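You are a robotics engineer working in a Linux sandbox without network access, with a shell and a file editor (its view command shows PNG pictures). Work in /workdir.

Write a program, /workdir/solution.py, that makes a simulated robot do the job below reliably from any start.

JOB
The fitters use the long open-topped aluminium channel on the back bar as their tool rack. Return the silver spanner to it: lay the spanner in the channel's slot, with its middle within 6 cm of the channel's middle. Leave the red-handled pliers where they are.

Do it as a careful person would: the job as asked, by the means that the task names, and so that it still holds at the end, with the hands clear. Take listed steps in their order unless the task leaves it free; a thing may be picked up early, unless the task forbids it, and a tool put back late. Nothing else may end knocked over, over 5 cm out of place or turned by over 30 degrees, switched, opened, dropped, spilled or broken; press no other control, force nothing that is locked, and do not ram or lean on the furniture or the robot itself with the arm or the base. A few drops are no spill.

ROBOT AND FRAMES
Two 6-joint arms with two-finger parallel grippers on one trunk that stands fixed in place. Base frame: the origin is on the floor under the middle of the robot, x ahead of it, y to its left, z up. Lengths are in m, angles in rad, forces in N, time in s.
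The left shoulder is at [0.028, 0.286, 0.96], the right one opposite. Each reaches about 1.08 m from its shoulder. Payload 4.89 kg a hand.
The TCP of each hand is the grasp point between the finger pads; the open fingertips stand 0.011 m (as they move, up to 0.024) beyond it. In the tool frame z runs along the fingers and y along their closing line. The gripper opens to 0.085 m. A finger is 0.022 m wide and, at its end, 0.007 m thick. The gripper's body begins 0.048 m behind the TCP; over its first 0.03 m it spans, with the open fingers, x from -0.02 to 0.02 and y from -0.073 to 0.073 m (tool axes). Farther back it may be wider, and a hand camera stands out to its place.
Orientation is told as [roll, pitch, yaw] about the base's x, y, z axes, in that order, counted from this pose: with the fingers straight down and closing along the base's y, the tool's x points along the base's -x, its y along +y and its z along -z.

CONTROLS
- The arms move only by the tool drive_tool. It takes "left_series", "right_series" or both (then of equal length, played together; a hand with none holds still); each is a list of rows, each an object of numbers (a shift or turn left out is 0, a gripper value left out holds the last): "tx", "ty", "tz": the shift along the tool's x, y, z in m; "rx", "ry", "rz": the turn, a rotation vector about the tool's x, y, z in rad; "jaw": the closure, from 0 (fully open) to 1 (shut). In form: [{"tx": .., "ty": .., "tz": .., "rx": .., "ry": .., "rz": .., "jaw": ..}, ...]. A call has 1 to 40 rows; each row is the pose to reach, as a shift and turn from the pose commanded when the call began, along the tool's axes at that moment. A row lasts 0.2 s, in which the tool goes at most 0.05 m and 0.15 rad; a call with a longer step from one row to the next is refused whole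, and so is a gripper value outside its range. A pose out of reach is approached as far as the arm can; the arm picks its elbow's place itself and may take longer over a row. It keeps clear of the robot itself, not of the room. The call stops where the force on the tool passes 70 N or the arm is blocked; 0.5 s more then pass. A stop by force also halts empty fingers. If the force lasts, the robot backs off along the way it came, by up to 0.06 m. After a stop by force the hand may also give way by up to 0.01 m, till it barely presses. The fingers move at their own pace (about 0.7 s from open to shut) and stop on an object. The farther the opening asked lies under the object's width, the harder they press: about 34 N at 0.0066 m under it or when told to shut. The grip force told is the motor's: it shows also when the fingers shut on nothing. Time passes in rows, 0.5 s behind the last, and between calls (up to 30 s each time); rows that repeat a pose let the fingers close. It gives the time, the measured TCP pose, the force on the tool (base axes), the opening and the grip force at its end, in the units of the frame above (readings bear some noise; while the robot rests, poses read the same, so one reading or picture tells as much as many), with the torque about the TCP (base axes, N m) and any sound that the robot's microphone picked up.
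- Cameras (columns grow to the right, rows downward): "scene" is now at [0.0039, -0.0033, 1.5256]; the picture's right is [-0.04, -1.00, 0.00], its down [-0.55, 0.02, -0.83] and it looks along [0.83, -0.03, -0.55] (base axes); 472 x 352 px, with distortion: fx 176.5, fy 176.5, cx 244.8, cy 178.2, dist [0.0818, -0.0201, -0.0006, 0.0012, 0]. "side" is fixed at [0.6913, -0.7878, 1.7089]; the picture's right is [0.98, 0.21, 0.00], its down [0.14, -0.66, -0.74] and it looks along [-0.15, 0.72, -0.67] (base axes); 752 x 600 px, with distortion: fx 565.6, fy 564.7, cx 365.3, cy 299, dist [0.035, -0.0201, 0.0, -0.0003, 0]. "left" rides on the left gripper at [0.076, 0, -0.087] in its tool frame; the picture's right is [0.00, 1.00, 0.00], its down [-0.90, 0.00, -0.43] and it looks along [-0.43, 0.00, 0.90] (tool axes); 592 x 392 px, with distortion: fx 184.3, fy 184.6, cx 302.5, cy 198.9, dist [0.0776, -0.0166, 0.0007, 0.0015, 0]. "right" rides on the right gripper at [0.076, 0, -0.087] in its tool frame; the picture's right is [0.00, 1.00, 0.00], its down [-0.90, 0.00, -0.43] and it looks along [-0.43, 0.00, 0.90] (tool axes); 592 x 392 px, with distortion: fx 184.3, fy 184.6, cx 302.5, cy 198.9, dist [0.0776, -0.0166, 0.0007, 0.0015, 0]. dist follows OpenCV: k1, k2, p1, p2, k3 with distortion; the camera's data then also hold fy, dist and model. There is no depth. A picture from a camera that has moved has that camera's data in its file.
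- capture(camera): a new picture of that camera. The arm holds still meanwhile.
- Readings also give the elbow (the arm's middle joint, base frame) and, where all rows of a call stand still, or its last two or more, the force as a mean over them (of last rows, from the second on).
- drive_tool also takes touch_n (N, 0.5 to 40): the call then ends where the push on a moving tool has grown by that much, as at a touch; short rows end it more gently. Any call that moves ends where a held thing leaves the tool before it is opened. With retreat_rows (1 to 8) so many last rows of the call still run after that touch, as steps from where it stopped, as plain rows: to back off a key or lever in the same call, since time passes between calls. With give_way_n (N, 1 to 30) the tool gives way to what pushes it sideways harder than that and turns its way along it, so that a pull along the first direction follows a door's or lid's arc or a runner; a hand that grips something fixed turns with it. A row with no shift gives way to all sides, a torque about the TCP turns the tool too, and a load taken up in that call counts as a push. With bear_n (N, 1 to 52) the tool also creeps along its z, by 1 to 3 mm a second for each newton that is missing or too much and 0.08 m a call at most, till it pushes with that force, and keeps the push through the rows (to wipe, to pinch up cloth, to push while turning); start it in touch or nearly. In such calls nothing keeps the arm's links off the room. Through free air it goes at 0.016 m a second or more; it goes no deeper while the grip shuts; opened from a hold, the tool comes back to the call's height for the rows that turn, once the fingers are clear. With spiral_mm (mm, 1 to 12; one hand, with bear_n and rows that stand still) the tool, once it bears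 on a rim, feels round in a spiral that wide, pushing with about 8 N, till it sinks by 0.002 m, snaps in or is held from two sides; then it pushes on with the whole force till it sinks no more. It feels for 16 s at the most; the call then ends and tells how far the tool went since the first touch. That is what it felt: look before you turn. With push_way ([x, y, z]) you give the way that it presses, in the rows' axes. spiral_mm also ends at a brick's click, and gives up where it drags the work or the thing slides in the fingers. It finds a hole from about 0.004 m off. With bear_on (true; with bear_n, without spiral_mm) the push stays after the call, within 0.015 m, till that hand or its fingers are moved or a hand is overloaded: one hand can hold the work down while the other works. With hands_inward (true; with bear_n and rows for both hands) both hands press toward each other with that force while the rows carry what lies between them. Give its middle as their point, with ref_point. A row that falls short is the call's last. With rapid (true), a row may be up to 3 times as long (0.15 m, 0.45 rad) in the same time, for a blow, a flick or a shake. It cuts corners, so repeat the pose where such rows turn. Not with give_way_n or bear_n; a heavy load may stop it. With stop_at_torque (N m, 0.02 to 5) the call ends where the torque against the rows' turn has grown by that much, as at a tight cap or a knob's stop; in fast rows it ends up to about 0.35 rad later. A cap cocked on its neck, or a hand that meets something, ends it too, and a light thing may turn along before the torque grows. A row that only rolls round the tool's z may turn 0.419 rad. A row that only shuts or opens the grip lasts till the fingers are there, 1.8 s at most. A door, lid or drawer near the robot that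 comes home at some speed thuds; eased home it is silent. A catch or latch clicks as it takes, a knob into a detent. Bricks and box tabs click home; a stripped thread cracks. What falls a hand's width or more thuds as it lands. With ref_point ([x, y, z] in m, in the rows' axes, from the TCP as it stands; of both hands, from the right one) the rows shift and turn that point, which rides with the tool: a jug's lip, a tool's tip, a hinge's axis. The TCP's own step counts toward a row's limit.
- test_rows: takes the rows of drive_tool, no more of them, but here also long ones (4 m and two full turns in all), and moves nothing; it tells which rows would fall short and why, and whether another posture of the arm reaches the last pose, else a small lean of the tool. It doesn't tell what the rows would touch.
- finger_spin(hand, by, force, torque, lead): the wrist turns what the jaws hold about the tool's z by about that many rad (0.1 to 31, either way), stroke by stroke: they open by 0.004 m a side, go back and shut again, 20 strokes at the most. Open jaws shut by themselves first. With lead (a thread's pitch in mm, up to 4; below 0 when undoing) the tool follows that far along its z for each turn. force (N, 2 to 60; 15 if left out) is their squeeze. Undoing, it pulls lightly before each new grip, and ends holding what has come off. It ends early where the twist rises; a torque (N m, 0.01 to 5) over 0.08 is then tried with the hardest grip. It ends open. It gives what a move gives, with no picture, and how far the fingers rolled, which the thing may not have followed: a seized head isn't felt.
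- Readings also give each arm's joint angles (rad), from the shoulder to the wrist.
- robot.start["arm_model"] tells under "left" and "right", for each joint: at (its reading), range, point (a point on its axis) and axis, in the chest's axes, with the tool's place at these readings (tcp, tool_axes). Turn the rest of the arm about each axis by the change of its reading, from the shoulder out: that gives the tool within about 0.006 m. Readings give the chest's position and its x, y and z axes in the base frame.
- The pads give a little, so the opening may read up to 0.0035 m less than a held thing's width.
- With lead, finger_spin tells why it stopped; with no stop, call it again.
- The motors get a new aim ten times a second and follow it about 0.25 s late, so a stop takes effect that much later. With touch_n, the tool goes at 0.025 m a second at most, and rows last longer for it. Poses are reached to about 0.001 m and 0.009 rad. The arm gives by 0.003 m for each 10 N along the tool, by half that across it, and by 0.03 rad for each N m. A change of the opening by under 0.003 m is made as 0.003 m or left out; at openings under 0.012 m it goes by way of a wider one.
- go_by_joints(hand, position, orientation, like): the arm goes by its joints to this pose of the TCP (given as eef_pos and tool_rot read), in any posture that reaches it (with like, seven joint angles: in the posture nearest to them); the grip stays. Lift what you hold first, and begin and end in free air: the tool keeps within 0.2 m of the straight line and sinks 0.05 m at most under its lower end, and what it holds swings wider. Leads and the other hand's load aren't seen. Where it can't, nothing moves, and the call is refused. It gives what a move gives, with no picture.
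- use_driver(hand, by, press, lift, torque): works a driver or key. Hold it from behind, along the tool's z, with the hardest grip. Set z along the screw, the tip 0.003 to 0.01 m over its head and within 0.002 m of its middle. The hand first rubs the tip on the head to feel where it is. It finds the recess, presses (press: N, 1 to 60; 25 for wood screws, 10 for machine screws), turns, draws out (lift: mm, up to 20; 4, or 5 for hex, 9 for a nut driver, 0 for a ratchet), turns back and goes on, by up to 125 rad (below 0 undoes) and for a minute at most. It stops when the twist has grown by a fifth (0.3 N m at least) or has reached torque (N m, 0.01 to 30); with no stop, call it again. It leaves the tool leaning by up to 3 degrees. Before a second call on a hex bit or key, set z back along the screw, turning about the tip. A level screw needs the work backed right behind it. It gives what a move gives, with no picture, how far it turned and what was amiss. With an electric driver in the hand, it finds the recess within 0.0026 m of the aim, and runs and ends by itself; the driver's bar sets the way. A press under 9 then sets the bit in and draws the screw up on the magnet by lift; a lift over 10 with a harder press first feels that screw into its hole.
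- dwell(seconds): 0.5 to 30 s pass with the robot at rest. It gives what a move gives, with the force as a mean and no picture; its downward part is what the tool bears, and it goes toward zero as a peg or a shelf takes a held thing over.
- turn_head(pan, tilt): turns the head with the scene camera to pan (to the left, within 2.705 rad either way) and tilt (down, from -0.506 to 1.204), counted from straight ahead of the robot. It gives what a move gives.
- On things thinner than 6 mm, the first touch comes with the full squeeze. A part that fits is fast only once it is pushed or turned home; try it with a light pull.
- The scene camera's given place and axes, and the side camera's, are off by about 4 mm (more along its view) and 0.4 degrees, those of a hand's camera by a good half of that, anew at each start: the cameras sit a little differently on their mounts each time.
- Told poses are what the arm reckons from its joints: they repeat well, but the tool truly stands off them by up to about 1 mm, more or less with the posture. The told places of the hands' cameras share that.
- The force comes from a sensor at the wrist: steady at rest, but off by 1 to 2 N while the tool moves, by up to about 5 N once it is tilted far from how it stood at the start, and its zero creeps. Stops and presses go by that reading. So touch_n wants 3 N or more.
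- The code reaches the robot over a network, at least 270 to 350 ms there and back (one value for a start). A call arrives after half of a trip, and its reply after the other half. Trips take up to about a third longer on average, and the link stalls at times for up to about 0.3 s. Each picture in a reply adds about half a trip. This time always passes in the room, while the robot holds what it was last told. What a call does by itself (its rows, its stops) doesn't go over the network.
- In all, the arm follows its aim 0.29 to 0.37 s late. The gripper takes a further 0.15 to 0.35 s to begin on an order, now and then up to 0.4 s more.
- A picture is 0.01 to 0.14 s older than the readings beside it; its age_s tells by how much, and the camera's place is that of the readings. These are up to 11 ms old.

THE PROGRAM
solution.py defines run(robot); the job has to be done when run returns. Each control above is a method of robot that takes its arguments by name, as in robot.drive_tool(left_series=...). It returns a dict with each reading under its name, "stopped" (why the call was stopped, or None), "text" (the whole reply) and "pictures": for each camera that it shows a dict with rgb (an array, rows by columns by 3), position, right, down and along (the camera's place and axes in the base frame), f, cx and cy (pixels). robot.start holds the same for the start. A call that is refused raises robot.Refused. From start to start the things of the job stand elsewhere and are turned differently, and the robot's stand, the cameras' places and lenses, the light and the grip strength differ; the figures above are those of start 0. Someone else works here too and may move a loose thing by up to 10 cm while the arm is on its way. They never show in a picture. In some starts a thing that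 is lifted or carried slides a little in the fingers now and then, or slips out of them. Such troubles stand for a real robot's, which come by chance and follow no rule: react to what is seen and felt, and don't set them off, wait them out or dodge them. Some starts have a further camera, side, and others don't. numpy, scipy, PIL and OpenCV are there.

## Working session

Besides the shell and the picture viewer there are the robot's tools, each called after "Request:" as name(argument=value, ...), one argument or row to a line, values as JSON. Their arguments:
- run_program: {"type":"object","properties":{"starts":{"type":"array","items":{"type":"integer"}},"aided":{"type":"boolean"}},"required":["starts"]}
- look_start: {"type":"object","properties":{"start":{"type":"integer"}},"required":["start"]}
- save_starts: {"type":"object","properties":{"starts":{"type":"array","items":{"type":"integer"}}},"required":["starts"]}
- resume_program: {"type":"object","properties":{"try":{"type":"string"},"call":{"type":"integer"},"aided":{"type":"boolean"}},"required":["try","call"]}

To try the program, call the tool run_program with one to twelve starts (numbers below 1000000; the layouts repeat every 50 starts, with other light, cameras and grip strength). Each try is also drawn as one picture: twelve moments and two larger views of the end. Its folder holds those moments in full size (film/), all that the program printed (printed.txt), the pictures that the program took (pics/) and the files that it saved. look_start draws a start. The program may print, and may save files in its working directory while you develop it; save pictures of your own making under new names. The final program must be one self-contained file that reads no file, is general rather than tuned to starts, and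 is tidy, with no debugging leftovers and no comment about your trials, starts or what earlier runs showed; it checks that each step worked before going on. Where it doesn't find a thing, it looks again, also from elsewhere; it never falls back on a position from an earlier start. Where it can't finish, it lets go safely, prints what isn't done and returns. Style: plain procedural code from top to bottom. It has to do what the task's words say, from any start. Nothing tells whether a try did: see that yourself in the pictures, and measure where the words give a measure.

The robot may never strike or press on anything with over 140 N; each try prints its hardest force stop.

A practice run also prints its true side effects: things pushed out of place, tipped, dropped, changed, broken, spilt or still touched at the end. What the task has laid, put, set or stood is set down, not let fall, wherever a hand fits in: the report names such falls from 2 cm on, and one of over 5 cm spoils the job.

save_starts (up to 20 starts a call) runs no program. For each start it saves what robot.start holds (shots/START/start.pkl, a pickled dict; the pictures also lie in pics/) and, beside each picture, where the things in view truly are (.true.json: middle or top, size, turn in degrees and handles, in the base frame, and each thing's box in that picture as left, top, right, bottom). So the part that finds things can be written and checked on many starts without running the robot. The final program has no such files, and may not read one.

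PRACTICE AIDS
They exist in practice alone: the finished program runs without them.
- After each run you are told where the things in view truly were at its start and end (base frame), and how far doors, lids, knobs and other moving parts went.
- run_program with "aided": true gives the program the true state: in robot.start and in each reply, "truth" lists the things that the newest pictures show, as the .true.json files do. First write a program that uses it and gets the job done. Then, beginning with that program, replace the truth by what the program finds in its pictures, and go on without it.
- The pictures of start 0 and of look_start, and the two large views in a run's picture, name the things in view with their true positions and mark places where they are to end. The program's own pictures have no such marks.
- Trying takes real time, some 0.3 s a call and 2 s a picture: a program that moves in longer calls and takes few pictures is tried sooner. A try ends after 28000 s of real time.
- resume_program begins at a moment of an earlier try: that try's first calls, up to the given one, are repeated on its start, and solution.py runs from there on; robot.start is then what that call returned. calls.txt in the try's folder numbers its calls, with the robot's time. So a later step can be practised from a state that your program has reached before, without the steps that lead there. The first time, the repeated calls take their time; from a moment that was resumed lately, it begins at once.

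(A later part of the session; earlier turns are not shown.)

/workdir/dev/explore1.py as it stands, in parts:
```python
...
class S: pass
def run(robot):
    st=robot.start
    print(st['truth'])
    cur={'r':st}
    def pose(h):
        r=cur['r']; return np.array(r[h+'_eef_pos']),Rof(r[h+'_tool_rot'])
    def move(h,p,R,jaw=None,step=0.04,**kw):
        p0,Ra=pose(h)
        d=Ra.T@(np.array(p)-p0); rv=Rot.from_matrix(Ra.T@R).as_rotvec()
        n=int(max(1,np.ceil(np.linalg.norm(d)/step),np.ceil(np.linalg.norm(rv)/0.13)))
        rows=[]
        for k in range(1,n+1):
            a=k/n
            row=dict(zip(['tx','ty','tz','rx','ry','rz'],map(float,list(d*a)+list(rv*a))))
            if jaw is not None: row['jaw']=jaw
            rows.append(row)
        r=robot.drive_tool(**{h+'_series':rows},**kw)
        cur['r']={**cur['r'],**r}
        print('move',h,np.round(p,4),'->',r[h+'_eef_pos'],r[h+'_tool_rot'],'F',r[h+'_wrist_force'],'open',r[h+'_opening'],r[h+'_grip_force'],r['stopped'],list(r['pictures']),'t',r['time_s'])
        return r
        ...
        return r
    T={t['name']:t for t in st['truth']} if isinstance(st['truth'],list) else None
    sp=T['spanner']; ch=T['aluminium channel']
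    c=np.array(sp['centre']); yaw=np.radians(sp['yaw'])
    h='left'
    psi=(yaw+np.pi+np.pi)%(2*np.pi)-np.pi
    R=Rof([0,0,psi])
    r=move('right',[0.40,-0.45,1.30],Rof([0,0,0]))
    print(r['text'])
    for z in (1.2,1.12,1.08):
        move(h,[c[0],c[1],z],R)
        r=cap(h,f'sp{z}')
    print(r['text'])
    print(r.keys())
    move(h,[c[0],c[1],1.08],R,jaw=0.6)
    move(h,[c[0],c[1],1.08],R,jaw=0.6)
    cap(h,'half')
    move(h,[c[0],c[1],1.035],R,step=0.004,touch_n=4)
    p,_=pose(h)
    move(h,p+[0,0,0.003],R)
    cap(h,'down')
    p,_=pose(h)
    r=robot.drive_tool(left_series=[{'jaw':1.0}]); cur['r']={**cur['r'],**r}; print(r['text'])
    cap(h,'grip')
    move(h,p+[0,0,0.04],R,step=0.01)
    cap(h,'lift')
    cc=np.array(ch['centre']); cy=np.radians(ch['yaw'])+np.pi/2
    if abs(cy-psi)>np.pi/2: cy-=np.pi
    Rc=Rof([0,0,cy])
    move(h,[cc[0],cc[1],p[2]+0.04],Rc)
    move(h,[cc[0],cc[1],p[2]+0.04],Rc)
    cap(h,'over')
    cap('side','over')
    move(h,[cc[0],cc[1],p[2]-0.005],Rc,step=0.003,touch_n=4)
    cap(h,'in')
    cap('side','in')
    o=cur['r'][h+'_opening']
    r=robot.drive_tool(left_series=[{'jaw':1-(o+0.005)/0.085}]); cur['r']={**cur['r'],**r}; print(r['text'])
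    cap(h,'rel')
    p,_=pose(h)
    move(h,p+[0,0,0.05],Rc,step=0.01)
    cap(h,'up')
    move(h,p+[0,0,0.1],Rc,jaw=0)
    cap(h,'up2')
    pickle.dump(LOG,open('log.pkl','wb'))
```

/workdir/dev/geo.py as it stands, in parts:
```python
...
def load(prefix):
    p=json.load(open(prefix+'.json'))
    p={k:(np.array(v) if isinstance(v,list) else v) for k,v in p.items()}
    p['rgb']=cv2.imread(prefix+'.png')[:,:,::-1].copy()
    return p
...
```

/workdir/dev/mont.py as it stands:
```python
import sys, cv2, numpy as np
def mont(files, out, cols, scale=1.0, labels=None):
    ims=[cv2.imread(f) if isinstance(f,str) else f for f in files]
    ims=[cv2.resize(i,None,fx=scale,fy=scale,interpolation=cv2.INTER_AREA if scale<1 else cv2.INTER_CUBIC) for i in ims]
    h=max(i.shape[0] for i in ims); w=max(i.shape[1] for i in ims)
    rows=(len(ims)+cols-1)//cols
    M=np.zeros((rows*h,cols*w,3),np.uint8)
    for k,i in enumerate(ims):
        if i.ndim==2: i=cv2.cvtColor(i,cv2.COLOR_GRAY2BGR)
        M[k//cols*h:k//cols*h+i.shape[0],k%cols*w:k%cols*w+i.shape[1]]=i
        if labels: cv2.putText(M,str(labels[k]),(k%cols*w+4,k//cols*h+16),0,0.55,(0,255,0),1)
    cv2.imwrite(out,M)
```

View /workdir/view/a.png

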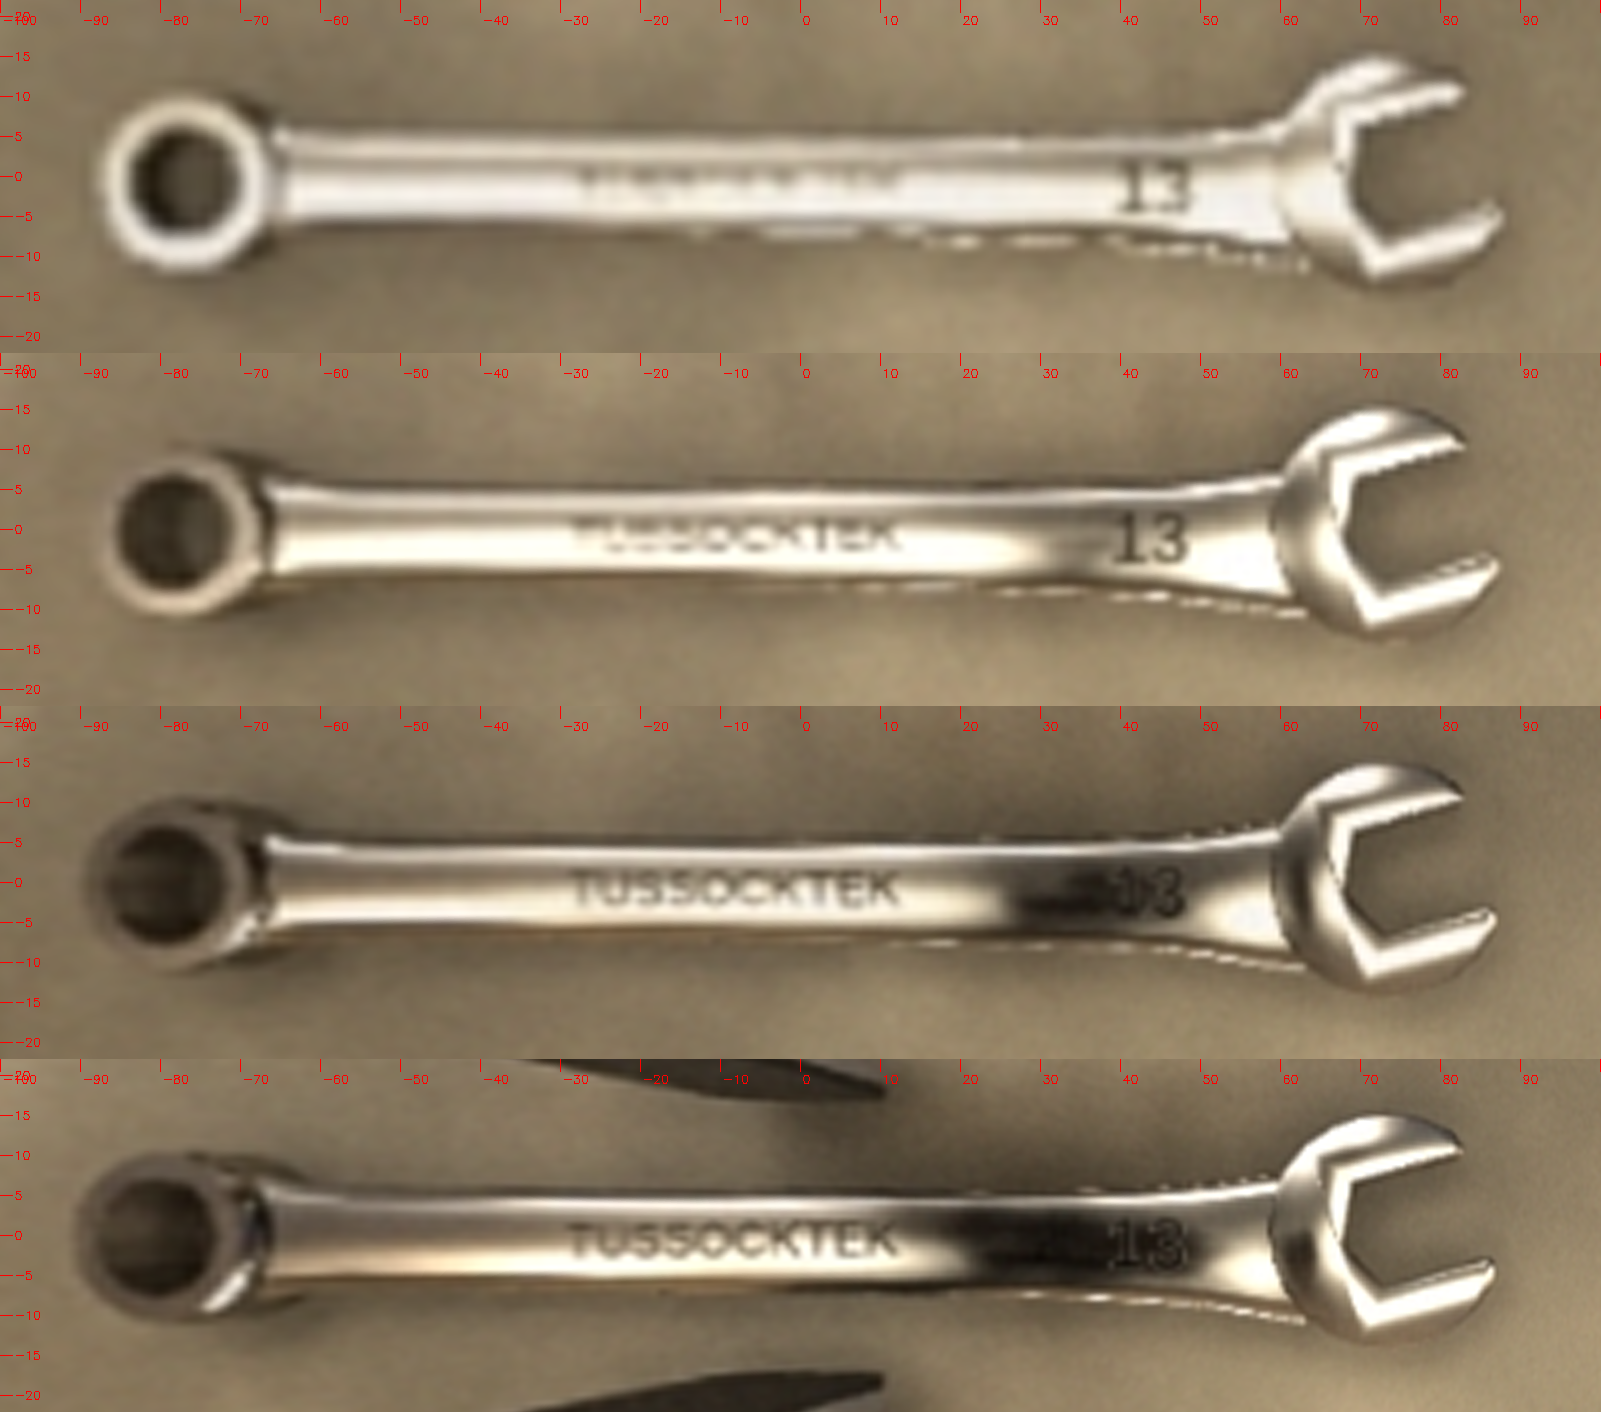

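View /workdir/view/b.png

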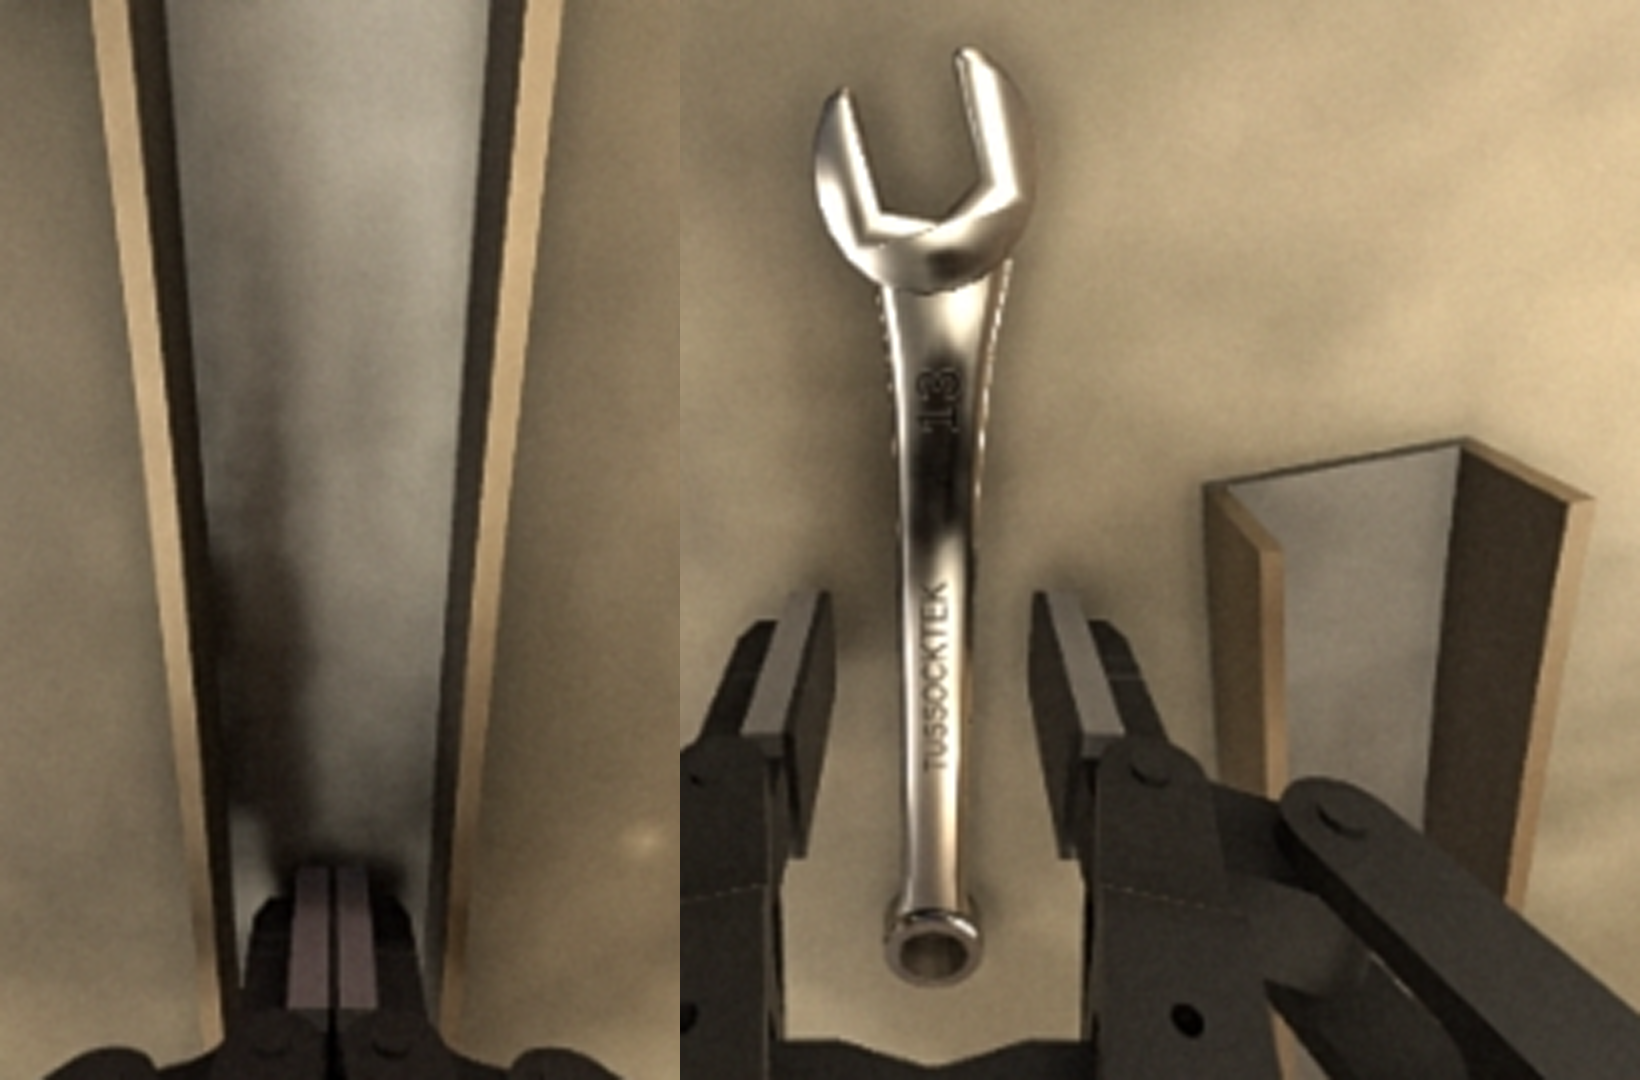

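```bash
cd /workdir; python3 - <<'E'
s=open('dev/explore1.py').read()
s=s.replace("    print(st['truth'])\n","")
s=s.replace("    print(r['text'])\n    for z","    for z").replace("    print(r['text'])\n    print(r.keys())\n","")
s=s.replace("; print(r['text'])","; print('jaw',r[h+'_eef_pos'],r[h+'_opening'],r[h+'_grip_force'],r[h+'_wrist_force'],r[h+'_moment'],r['stopped'])")
s=s.replace("move(h,p+[0,0,0.003],R)","move(h,p+[0,0,0.0015],R)")
s=s.replace("r[h+'_grip_force'],r['stopped'],list(r['pictures'])","r[h+'_grip_force'],r[h+'_moment'],(r['stopped'] or '')[:60]")
s=s.replace("jaw=0.6","jaw=0.65")
s=s.replace("(o+0.005)","(o+0.004)")
open('dev/explore2.py','w').write(s)
E
cp dev/explore2.py solution.py
```

```text
(no output)
```

Request:
run_program(
  starts=[3,0],
  aided=true,
)

```text
start 3: the program ran to its end; ended at 39 s after 30 calls; force stops 0; side effects: none; picture: runs/003_start3/film.png
truly, at the start (base frame, m): spanner middle [0.539, 0.131, 1.034], turned 114.0 degrees; aluminium channel middle [0.675, -0.11, 1.042], turned 8.0 degrees; pliers middle [0.518, -0.299, 1.038], turned 90.0 degrees
truly, at the end (base frame, m): spanner middle [0.481, 0.06, 1.034], turned 118.0 degrees; aluminium channel middle [0.675, -0.11, 1.042], turned 8.0 degrees; pliers middle [0.518, -0.299, 1.038], turned 90.0 degrees; drawing sheet middle [0.85, -0.45, 1.03], its own corners [[0.93, -0.603, 1.03], [0.968, -0.325, 1.031], [0.77, -0.297, 1.031], [0.732, -0.575, 1.03]], 100% lying open
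move right [ 0.4  -0.45  1.3 ] -> [0.3993, -0.4493, 1.2997] [0.006, 0.0, 0.0] F [0.1, 0.3, -0.1] open 0.0853 0.0 [-0.06, 0.03, -0.01]  t 2.5
move left [0.539 0.131 1.2  ] -> [0.539, 0.131, 1.2003] [-0.002, 0.005, -1.15] F [-0.1, -0.3, 0.7] open 0.0853 0.0 [0.04, -0.04, 0.02]  t 5.3
move left [0.539 0.131 1.12 ] -> [0.5394, 0.1311, 1.1196] [0.003, -0.007, -1.157] F [0.2, 0.1, 0.8] open 0.0853 0.0 [-0.01, 0.03, 0.02]  t 7.4
move left [0.539 0.131 1.08 ] -> [0.5386, 0.1311, 1.08] [-0.002, 0.005, -1.147] F [0.2, -0.1, 0.4] open 0.0853 0.0 [0.0, 0.0, 0.01]  t 9.2
move left [0.539 0.131 1.08 ] -> [0.5391, 0.1313, 1.08] [0.002, -0.005, -1.157] F [-0.3, -0.2, 0.0] open 0.0293 0.1 [0.03, -0.06, 0.01]  t 11.7
move left [0.539 0.131 1.08 ] -> [0.5396, 0.1312, 1.0802] [-0.002, 0.005, -1.148] F [-0.3, 0.1, 0.1] open 0.0293 0.1 [0.0, -0.05, 0.02]  t 12.9
move left [0.539 0.131 1.035] -> [0.5394, 0.1304, 1.0537] [-0.002, 0.005, -1.148] F [0.0, -0.1, 1.2] open 0.0293 0.0 [-0.02, 0.0, 0.02] stopped in row 9 (left hand): the force on the tool changed  t 16.3
move left [0.5394 0.1304 1.0552] -> [0.5389, 0.1305, 1.0554] [0.002, -0.005, -1.157] F [0.6, 0.0, 0.2] open 0.0293 0.1 [0.01, 0.08, 0.0]  t 17.5
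jaw [0.539, 0.1305, 1.0555] 0.0 26.1 [0.3, 0.0, 0.2] [0.01, 0.04, 0.0] None
move left [0.5389 0.1305 1.0954] -> [0.5386, 0.1307, 1.0951] [-0.003, -0.003, -1.149] F [0.1, 0.1, -0.6] open 0.0 26.5 [-0.02, 0.01, 0.01]  t 22.0
move left [ 0.675  -0.11    1.0954] -> [0.6746, -0.1106, 1.0945] [0.004, 0.005, -1.433] F [-0.3, 0.7, -0.1] open 0.0 25.9 [-0.09, -0.04, 0.0]  t 25.2
move left [ 0.675  -0.11    1.0954] -> [0.6755, -0.1097, 1.0955] [0.0, -0.004, -1.431] F [-0.1, 0.6, -0.2] open 0.0 26.2 [-0.09, -0.02, 0.01]  t 26.5
move left [ 0.675  -0.11    1.0504] -> [0.6745, -0.11, 1.0566] [0.002, -0.004, -1.431] F [0.2, -0.2, 1.5] open 0.0 27.1 [0.04, 0.03, 0.02] stopped in row 16 (left hand): the force on the tool changed t 31.7
jaw [0.6745, -0.11, 1.0567] 0.0 9.2 [0.1, -0.4, 0.6] [0.07, 0.02, 0.02] None
move left [ 0.6745 -0.11    1.1067] -> [0.6746, -0.1101, 1.0758] [-0.002, 0.004, -1.431] F [0.0, 0.2, -0.3] open 0.0048 0.0 [-0.02, 0.01, -0.01] stopped in row 3 (left hand): the held thing left the tool;  t 36.5
move left [ 0.6745 -0.11    1.1567] -> [0.6748, -0.1095, 1.1408] [0.0, -0.005, -1.431] F [0.3, 0.2, 0.1] open 0.0853 0.2 [-0.02, 0.06, 0.02]  t 38.6

start 0: the program ran to its end; ended at 43 s after 30 calls; force stops 0; side effects: none; picture: runs/003_start0/film.png
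truly, at the start (base frame, m): spanner middle [0.554, 0.243, 1.034], turned 87.0 degrees; aluminium channel middle [0.675, -0.11, 1.042], turned 8.0 degrees; pliers middle [0.518, -0.299, 1.038], turned 90.0 degrees; face mask middle [0.692, 0.413, 1.031], its own corners [[0.611, 0.352, 1.031], [0.783, 0.376, 1.031], [0.774, 0.47, 1.031], [0.602, 0.445, 1.032]], 100% lying open
truly, at the end (base frame, m): spanner middle [0.674, -0.111, 1.037], turned 99.0 degrees; aluminium channel middle [0.675, -0.11, 1.042], turned 8.0 degrees; pliers middle [0.518, -0.299, 1.038], turned 90.0 degrees; drawing sheet middle [0.85, -0.45, 1.03], its own corners [[0.93, -0.603, 1.03], [0.968, -0.325, 1.031], [0.77, -0.297, 1.031], [0.732, -0.575, 1.03]], 100% lying open
move right [ 0.4  -0.45  1.3 ] -> [0.3997, -0.4502, 1.3] [0.004, -0.002, 0.002] F [-0.4, 0.1, 0.0] open 0.0851 0.0 [-0.03, -0.05, 0.01]  t 2.7
move left [0.554 0.243 1.2  ] -> [0.5541, 0.2429, 1.2003] [-0.004, 0.0, -1.623] F [-0.7, -0.3, 0.1] open 0.0851 0.0 [0.04, -0.09, 0.01]  t 6.4
move left [0.554 0.243 1.12 ] -> [0.5538, 0.2427, 1.1196] [0.003, 0.002, -1.621] F [-0.2, 0.1, 0.4] open 0.0851 0.1 [0.01, -0.04, 0.03]  t 8.6
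move left [0.554 0.243 1.08 ] -> [0.5538, 0.2438, 1.0801] [0.003, 0.0, -1.621] F [-0.2, 0.0, 0.1] open 0.0851 0.0 [0.01, -0.04, 0.04]  t 10.4
move left [0.554 0.243 1.08 ] -> [0.5551, 0.2426, 1.0799] [-0.003, 0.0, -1.628] F [0.0, 0.3, 0.8] open 0.0296 0.1 [-0.02, -0.01, 0.03]  t 12.8
move left [0.554 0.243 1.08 ] -> [0.554, 0.2425, 1.0797] [-0.003, 0.0, -1.628] F [0.0, 0.2, 0.4] open 0.0296 0.0 [0.0, -0.01, 0.02]  t 14.1
move left [0.554 0.243 1.035] -> [0.5543, 0.2431, 1.0528] [0.0, 0.0, -1.622] F [0.4, -0.2, 1.1] open 0.0296 0.0 [0.02, 0.01, 0.04] stopped in row 10 (left hand): the force on the tool changed t 17.4
move left [0.5543 0.2431 1.0543] -> [0.5539, 0.2431, 1.0538] [0.0, 0.002, -1.622] F [0.2, 0.0, 0.1] open 0.0296 0.0 [0.01, 0.0, 0.04]  t 18.7
jaw [0.5539, 0.2431, 1.0538] 0.0136 33.8 [0.2, 0.4, 0.2] [-0.04, 0.02, 0.03] None
move left [0.5539 0.2431 1.0938] -> [0.5537, 0.2432, 1.0941] [0.0, 0.0, -1.622] F [-0.8, -0.5, -0.7] open 0.0136 34.1 [0.08, -0.11, 0.01]  t 23.6
move left [ 0.675  -0.11    1.0938] -> [0.6752, -0.1087, 1.0952] [0.002, -0.003, -1.427] F [-0.7, 0.0, -0.5] open 0.0136 33.9 [0.02, -0.1, 0.0]  t 28.2
move left [ 0.675  -0.11    1.0938] -> [0.6751, -0.1103, 1.0934] [0.002, -0.004, -1.437] F [-0.2, 0.2, -0.7] open 0.0136 33.8 [-0.01, -0.03, 0.01]  t 30.4
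move left [ 0.675  -0.11    1.0488] -> [0.6747, -0.1111, 1.0712] [0.002, 0.004, -1.435] F [0.3, -0.8, 0.7] open 0.0136 34.1 [0.08, 0.02, 0.04] stopped in row 10 (left hand): the force on the tool changed t 34.4
jaw [0.6746, -0.1111, 1.0714] 0.0176 0.0 [-0.3, -0.4, 0.7] [0.1, -0.03, 0.03] None
move left [ 0.6746 -0.1111  1.1214] -> [0.6749, -0.1106, 1.121] [-0.002, -0.002, -1.428] F [-0.2, 0.1, -0.5] open 0.0176 0.2 [0.02, -0.03, 0.01]  t 39.9
move left [ 0.6746 -0.1111  1.1714] -> [0.6736, -0.1094, 1.1403] [0.004, -0.005, -1.428] F [-0.3, -0.5, 0.2] open 0.0851 0.0 [0.09, -0.05, 0.01]  t 42.4
```

```bash
cd /workdir; ls runs/003_start0/pics | grep png | tr '\n' ' '; python3 -c "
import sys; sys.path.insert(0,'dev')
from mont import mont
import cv2, numpy as np
n=['024','028','032','034']
import glob
fs=sorted(glob.glob('runs/003_start0/pics/0[23]*_left.png'))
ims=[cv2.resize(cv2.imread(f)[0:330,225:385],None,fx=2.4,fy=2.4,interpolation=cv2.INTER_CUBIC) for f in fs[1:]]
mont(ims,'view/a.png',5,1.0,[f[-12:] for f in fs[1:]])
fs=sorted(glob.glob('runs/003_start3/pics/00*_left.png'))
s=sorted(glob.glob('runs/003_start0/pics/*_side.png'))[-1]
im=cv2.resize(cv2.imread(s)[220:370,330:556],(592,392),interpolation=cv2.INTER_CUBIC)
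mont(fs[:2]+[im],'view/b.png',3,1.0)
"
```

```text
000_left.png 000_right.png 000_scene.png 000_side.png 004_left.png 006_left.png 008_left.png 012_left.png 016_left.png 018_left.png 020_left.png 025_left.png 026_side.png 028_left.png 029_side.png 032_left.png 034_left.png 037_left.png 
```

View /workdir/view/a.png

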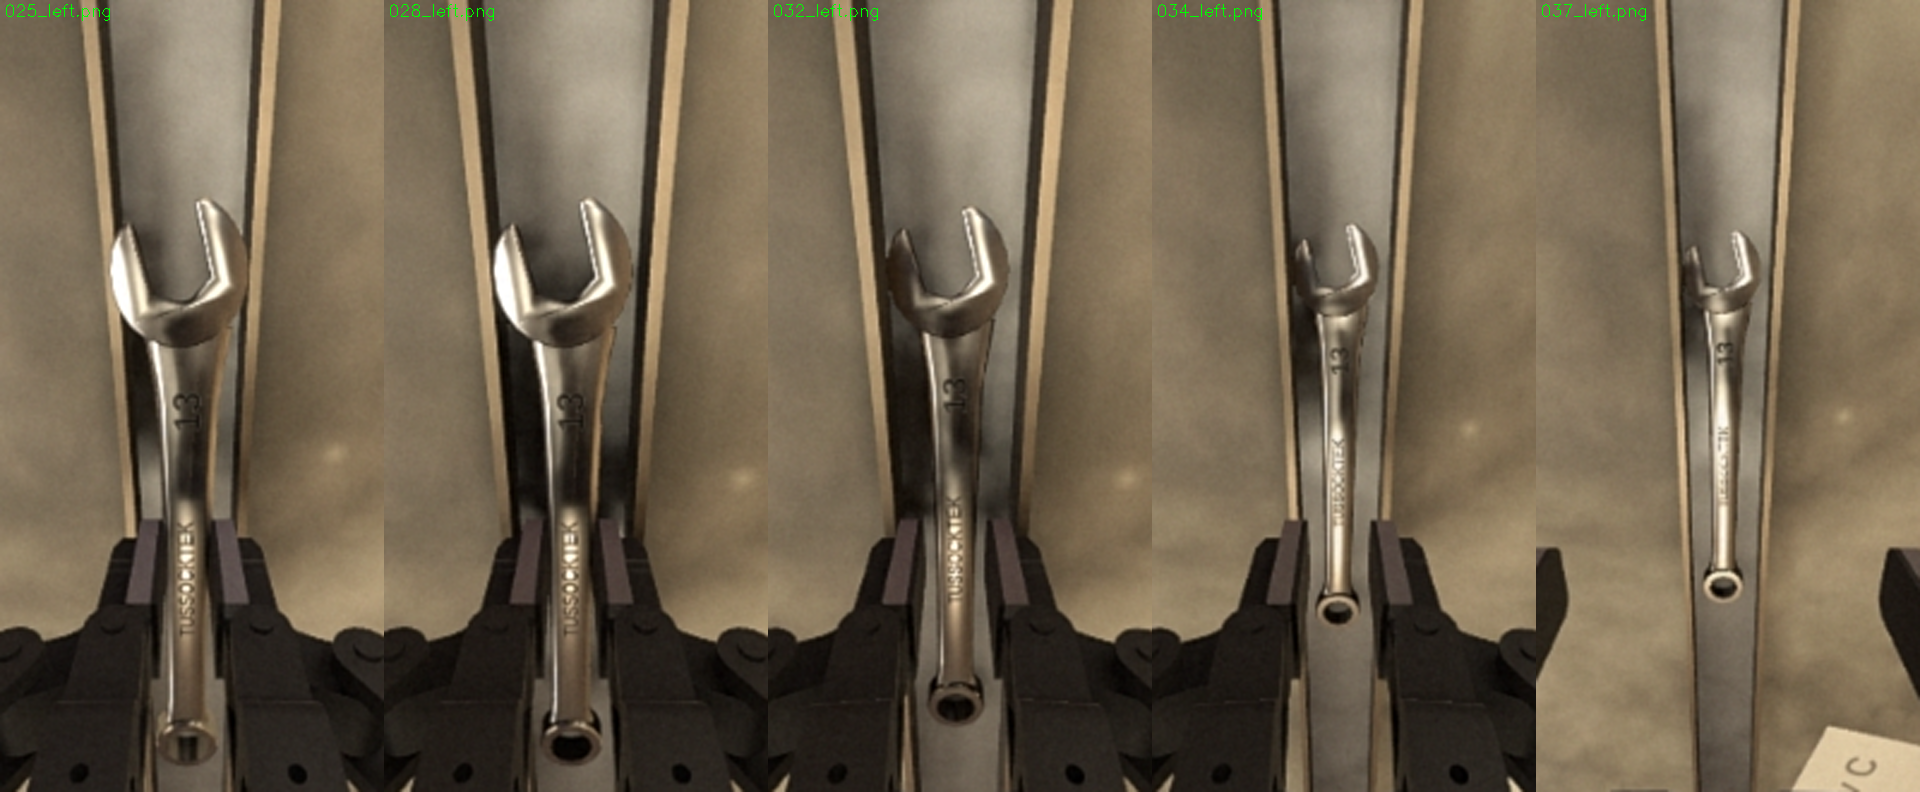

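View /workdir/view/b.png

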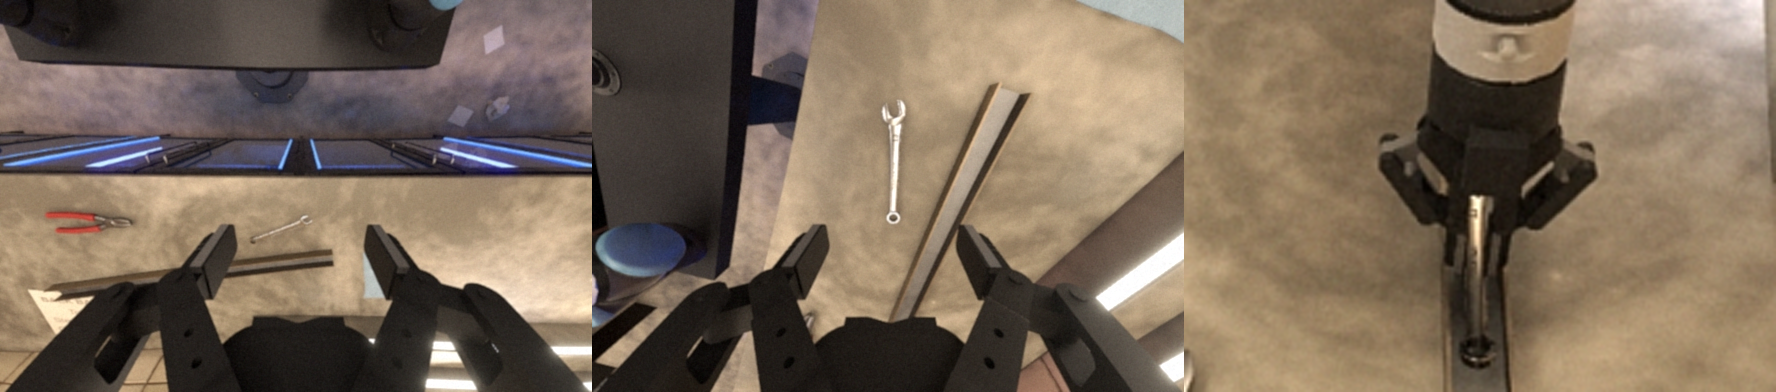

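```bash
cd /workdir; python3 -c "
import sys; sys.path.insert(0,'dev')
from mont import mont
import glob
fs=sorted(glob.glob('runs/003_start3/pics/0[01]*_left.png'))[1:6]
mont(fs,'view/b.png',5,0.6,[f[-12:] for f in fs])
"
```

```text
(no output)
```

View /workdir/view/b.png

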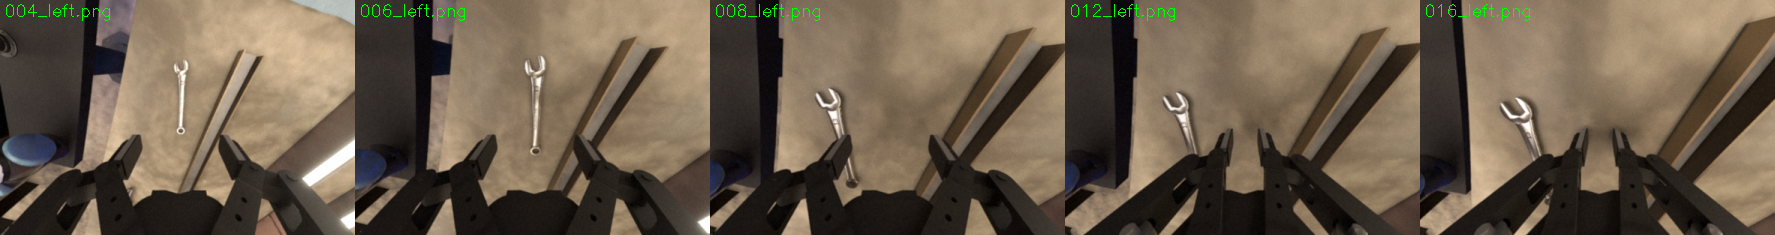

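```bash
cd /workdir; python3 - <<'E'
import pickle, numpy as np
from scipy.spatial.transform import Rotation as Rot
np.set_printoptions(precision=4,suppress=True,linewidth=200)
R0=np.diag([-1.,1,-1])
for i in range(0,20,2):
    s=pickle.load(open(f'shots/{i}/start.pkl','rb'))
    for h in ('left',):
        p=s['pictures'][h]; R=Rot.from_euler('xyz',s[h+'_tool_rot']).as_matrix()@R0
        print(i,h,R.T@(p['position']-s[h+'_eef_pos']),R.T@p['along'],p['f'],p['cx'],p['cy'],p['dist'][:2],p['rgb'].shape, '| scene',s['pictures']['scene']['f'],s['head pan, tilt'],list(s['pictures']))
m=s['arm_model']['right']; P=np.array(m['point']); A=np.array(m['axis'])
def perp(a,b,ax): d=b-a; return np.linalg.norm(d-ax*(d@ax))
print(perp(P[1],P[3],A[3]),perp(P[3],P[4],A[3]),(P[6]-P[0])@A[3],perp(P[4],P[6]+[0,0,.1],A[3]),P[5,2]-m['tcp'][2])
E
python3 - <<'E'
import sys; sys.path.insert(0,'/workdir/dev')
import cv2, numpy as np
# gripper silhouette: brightest value over many pictures
ims=[cv2.imread(f'/workdir/shots/{i}/pics/000_{h}.png') for i in range(20) for h in ('left','right')]
m=np.percentile(np.array(ims),85,axis=0).astype('u1')
m=cv2.resize(m[196:],None,fx=2.5,fy=2.5)
for x in range(0,592,40): cv2.putText(m,str(x),(int(x*2.5),12),0,0.4,(0,0,255),1); cv2.line(m,(int(x*2.5),0),(int(x*2.5),490),(0,0,255),1)
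for y in range(200,392,20): cv2.putText(m,str(y),(0,int((y-196)*2.5)),0,0.4,(0,0,255),1); cv2.line(m,(0,int((y-196)*2.5)),(1480,int((y-196)*2.5)),(0,0,255),1)
cv2.imwrite('/workdir/view/a.png',m)
E
```

```text
0 left [ 0.0754 -0.0005 -0.0863] [-0.4309  0.0007  0.9024] 184.3 302.5 198.9 [ 0.0776 -0.0166] (392, 592, 3) | scene 176.5 [-0.037, 0.583] ['scene', 'right', 'left', 'side']
2 left [ 0.077  -0.0001 -0.0859] [-0.4299  0.0002  0.9029] 184.3 302.5 198.9 [ 0.0776 -0.0166] (392, 592, 3) | scene 190.0 [-0.192, 0.517] ['scene', 'right', 'left', 'side']
4 left [ 0.076  -0.0004 -0.0863] [-0.4303  0.0023  0.9027] 184.3 302.5 198.9 [ 0.0776 -0.0166] (392, 592, 3) | scene 218.1 [0.04, 0.637] ['scene', 'right', 'left', 'side']
6 left [ 0.0758 -0.0008 -0.0863] [-0.4302  0.0005  0.9027] 184.3 302.5 198.9 [ 0.0776 -0.0166] (392, 592, 3) | scene 171.9 [-0.297, 0.709] ['scene', 'right', 'left', 'side']
8 left [ 0.0754 -0.0005 -0.0863] [-0.4304  0.0007  0.9027] 184.3 302.5 198.9 [ 0.0776 -0.0166] (392, 592, 3) | scene 184.9 [0.047, 0.464] ['scene', 'right', 'left', 'side']
10 left [ 0.0761 -0.0004 -0.0862] [-0.4292 -0.0001  0.9032] 184.3 302.5 198.9 [ 0.0776 -0.0166] (392, 592, 3) | scene 222.5 [-0.187, 0.642] ['scene', 'right', 'left', 'side']
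12 left [ 0.0753  0.0004 -0.0864] [-0.4295 -0.0015  0.9031] 184.3 302.5 198.9 [ 0.0776 -0.0166] (392, 592, 3) | scene 207.5 [-0.209, 0.567] ['scene', 'right', 'left', 'side']
14 left [ 0.0753  0.0005 -0.0864] [-0.4307  0.0005  0.9025] 184.3 302.5 198.9 [ 0.0776 -0.0166] (392, 592, 3) | scene 223.9 [-0.091, 0.517] ['scene', 'right', 'left', 'side']
16 left [ 0.0751  0.0003 -0.0865] [-0.4297  0.0006  0.9029] 184.3 302.5 198.9 [ 0.0776 -0.0166] (392, 592, 3) | scene 178.6 [-0.293, 0.714] ['scene', 'right', 'left', 'side']
18 left [ 0.0756  0.0005 -0.0861] [-0.4299  0.001   0.9029] 184.3 302.5 198.9 [ 0.0776 -0.0166] (392, 592, 3) | scene 234.2 [-0.201, 0.585] ['scene', 'right', 'left', 'side']
0.42496375191186464 0.39199822702637466 0.13419366999999996 0.10022520864508022 0.24180000000000001
```

View /workdir/view/a.png

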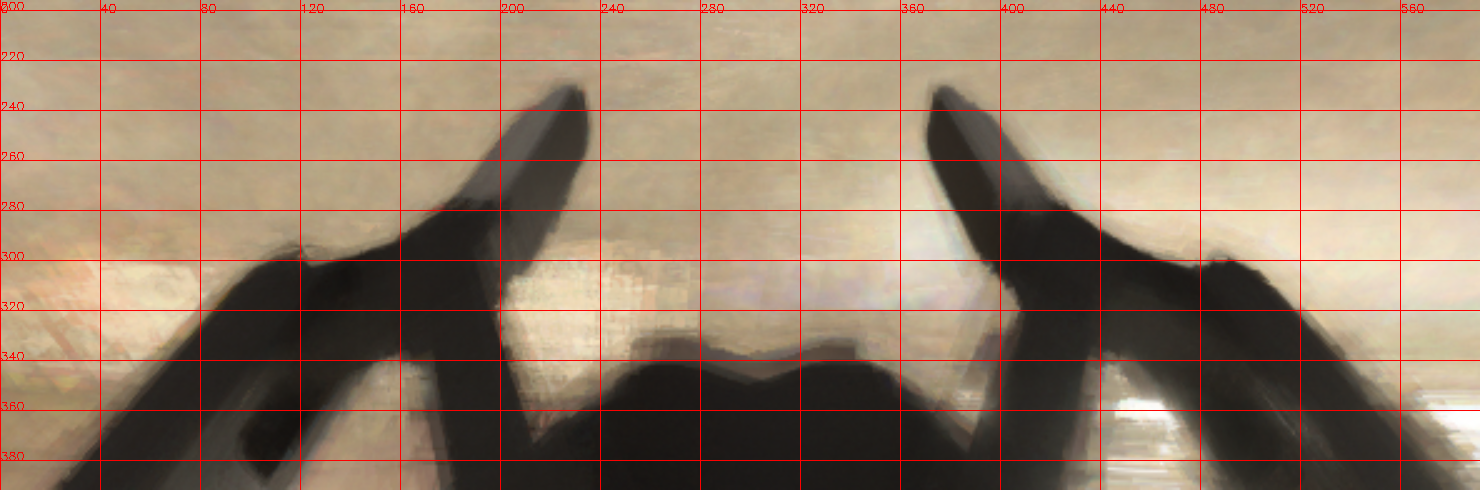

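```bash
cd /workdir; cat > dev/aided1.py <<'E'
import numpy as np, pickle
from scipy.spatial.transform import Rotation as Rot
DOWN=np.diag([-1.,1,-1])
LOG=[]
state={}
def wrap(a): return (a+np.pi)%(2*np.pi)-np.pi
def unit(a): return np.array([np.cos(a),np.sin(a),0.])
def axes(yaw,lean=(0,0,0)): return (Rot.from_rotvec(lean)*Rot.from_euler('z',yaw)).as_matrix()@DOWN
def pose(h): return np.array(state[h+'_eef_pos']),Rot.from_euler('xyz',state[h+'_tool_rot']).as_matrix()@DOWN
def yaw_lean(R):
    n=np.cross([0,0,-1.],R[:,2]); s=np.linalg.norm(n)
    lean=n*np.arcsin(min(s,1))/max(s,1e-9)
    F=Rot.from_rotvec(-lean).as_matrix()@R@DOWN
    return np.arctan2(F[1,0],F[0,0]),lean
def base(h): return np.array(state['arm_model'][h]['point'][0])+state['chest position']
def stretch(h,p,R):
    w=np.asarray(p)-0.242*R[:,2]-base(h)
    d=np.hypot(w[0],w[1]); side=1 if h=='left' else -1
    az=np.arctan2(w[1],w[0])+side*np.arcsin(min(1,0.134/d))
    n=unit(az+np.pi/2); link=np.cross(R[:,2],n); link/=np.linalg.norm(link)
    if link@unit(az)<0: link=-link
    v=w-0.1*link
    return np.hypot(v@unit(az),v[2])
def lean_for(h,p,yaw,about=None,limit=0.808):
    out=np.asarray(p)-base(h); az=np.arctan2(out[1],out[0])
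    n=unit(az-np.pi/2)
    if about is not None: n=about*np.sign(about@n)
    for a in np.arange(0,0.7,0.01):
        if stretch(h,p,axes(yaw,a*n))<limit: return a*n
    return None
def run(robot):
    state.update(robot.start)
    truth={}
    def note(r):
        for t in r.get('truth') or []: truth[t['name']]=t
    note(robot.start)
    def rows_for(h,p,yaw,lean,n,jaw):
        p0,Ra=pose(h); y0,l0=yaw_lean(Ra); rows=[]
        for k in range(1,n+1):
            a=k/n
            d=Ra.T@(np.asarray(p)-p0)*a
            rv=Rot.from_matrix(Ra.T@axes(y0+a*(yaw-y0),l0+a*(lean-l0))).as_rotvec()
            row=dict(zip(['tx','ty','tz','rx','ry','rz'],map(float,[*d,*rv])))
            if jaw is not None: row['jaw']=jaw
            rows.append(row)
        return rows
    def move(h,p,yaw,lean=None,jaw=None,step=0.04,**kw):
        if lean is None: lean=lean_for(h,p,yaw)
        p0,Ra=pose(h); y0,l0=yaw_lean(Ra)
        n=int(np.ceil(max(0.1,np.linalg.norm(p-p0)/step,(abs(yaw-y0)+np.linalg.norm(lean-l0))/0.13)))
        r=robot.drive_tool(**{h+'_series':rows_for(h,p,yaw,lean,min(n,40),jaw)},**kw); state.update(r)
        print('move',h,np.round(p,4),round(yaw,3),np.round(lean,3),'->',r[h+'_eef_pos'],r[h+'_tool_rot'],'F',r[h+'_wrist_force'],'open',r[h+'_opening'],(r['stopped'] or '')[:70],'t',r['time_s'],'st %.3f'%stretch(h,*pose(h)))
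        return r
    def jaw(h,o):
        r=robot.drive_tool(**{h+'_series':[{'jaw':1-o/0.085}]}); state.update(r)
        print('jaw',r[h+'_eef_pos'],r[h+'_opening'],r[h+'_grip_force'],r[h+'_wrist_force'],r['stopped'])
    def cap(c,tag):
        r=robot.capture(camera=c); note(r)
        LOG.append(dict(tag=tag,hand=c,pic=r['pictures'][c],truth=dict(truth),seen=[t['name'] for t in r['truth']],state={k:v for k,v in state.items() if k not in('pictures','text','truth')}))
        print('  cap',tag,truth['spanner']['centre'],truth['spanner']['yaw'],truth['spanner']['tilt'],truth['aluminium channel']['centre'])
    try:
        move('left',np.array([0.52,0.22,1.27]),0,np.array([0,-0.17,0]))
        move('right',np.array([0.52,-0.24,1.27]),0,np.array([0,-0.17,0]))
        cap('left','survey'); cap('right','survey')
        up=np.array([0,0,1.]); top=1.03
        ch=truth['aluminium channel']; cc=np.array([*ch['centre'][:2],top]); ca=np.radians(ch['yaw'])+np.pi/2
        sp=truth['spanner']; c=np.array([*sp['centre'][:2],top])
        h=min(('left','right'),key=lambda h:max(stretch(h,c+0.06*up,DOWN),stretch(h,cc+0.06*up,DOWN)))
        o='right' if h=='left' else 'left'
        move(o,np.array([0.40,0.55*(1 if o=='left' else -1),1.27]),0)
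        for attempt in range(4):
            sp=truth['spanner']; c=np.array([*sp['centre'][:2],top]); sy=np.radians(sp['yaw'])
            az=np.arctan2(*(c-base(h))[1::-1])
            yaw=wrap(sy+np.pi)
            if abs(yaw-az)>2.6: yaw=wrap(sy)
            def moved(): return np.linalg.norm(np.array(truth['spanner']['centre'][:2])-c[:2])>0.004
            move(h,c+0.11*up,yaw,jaw=0); cap(h,'hover')
            if moved(): continue
            L=lean_for(h,c+0.03*up,yaw); R=axes(yaw,L)
            move(h,c+0.05*up-0.0*R[:,2],yaw,lean_for(h,c+0.05*up,yaw),jaw=0.66); cap(h,'low')
            if moved(): move(h,c+0.11*up,yaw); continue
            move(h,c+0.012*up-0.0235*R[:,2],yaw,L,step=0.02)
            move(h,c-0.01*up-0.0235*R[:,2],yaw,L,step=0.004,touch_n=4)
            cap(h,'down')
            if moved(): move(h,c+0.11*up,yaw); continue
            p,_=pose(h); move(h,p+0.0007*up,yaw,L)
            jaw(h,0)
            p,_=pose(h); z=p[2]+0.036
            move(h,p+0.036*up,yaw,step=0.012); cap(h,'lift')
            if state[h+'_opening']<0.008: move(h,c+0.11*up,yaw,jaw=0); cap(h,'lost'); continue
            azc=np.arctan2(*(cc-base(h))[1::-1])
            y2=min((ca,ca-np.pi),key=lambda y:abs(y-yaw))
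            g=np.array([*cc[:2],z]); Lc=lean_for(h,g,y2,about=unit(ca))
            move(h,g+0.09*unit(ca+np.pi/2),y2,step=0.03)
            if state[h+'_opening']<0.008: move(h,pose(h)[0]+0.06*up,y2,jaw=0); cap(h,'lost'); continue
            cap(h,'beside')
            R=axes(y2,Lc); tip=g-0.0235*up
            move(h,tip-0.0235*R[:,2],y2,Lc,step=0.02); cap(h,'over')
            if state[h+'_opening']<0.008: move(h,pose(h)[0]+0.06*up,y2,jaw=0); cap(h,'lost'); continue
            move(h,tip-0.03*up-0.0235*R[:,2],y2,Lc,step=0.003,touch_n=4); cap(h,'in')
            jaw(h,state[h+'_opening']+0.005)
            p,_=pose(h); move(h,p+0.03*up,y2,step=0.015)
            move(h,p+0.07*up,y2,jaw=0); cap(h,'after')
            break
    finally:
        pickle.dump(LOG,open('log.pkl','wb'))
E
cp dev/aided1.py solution.py
```

```text
(no output)
```

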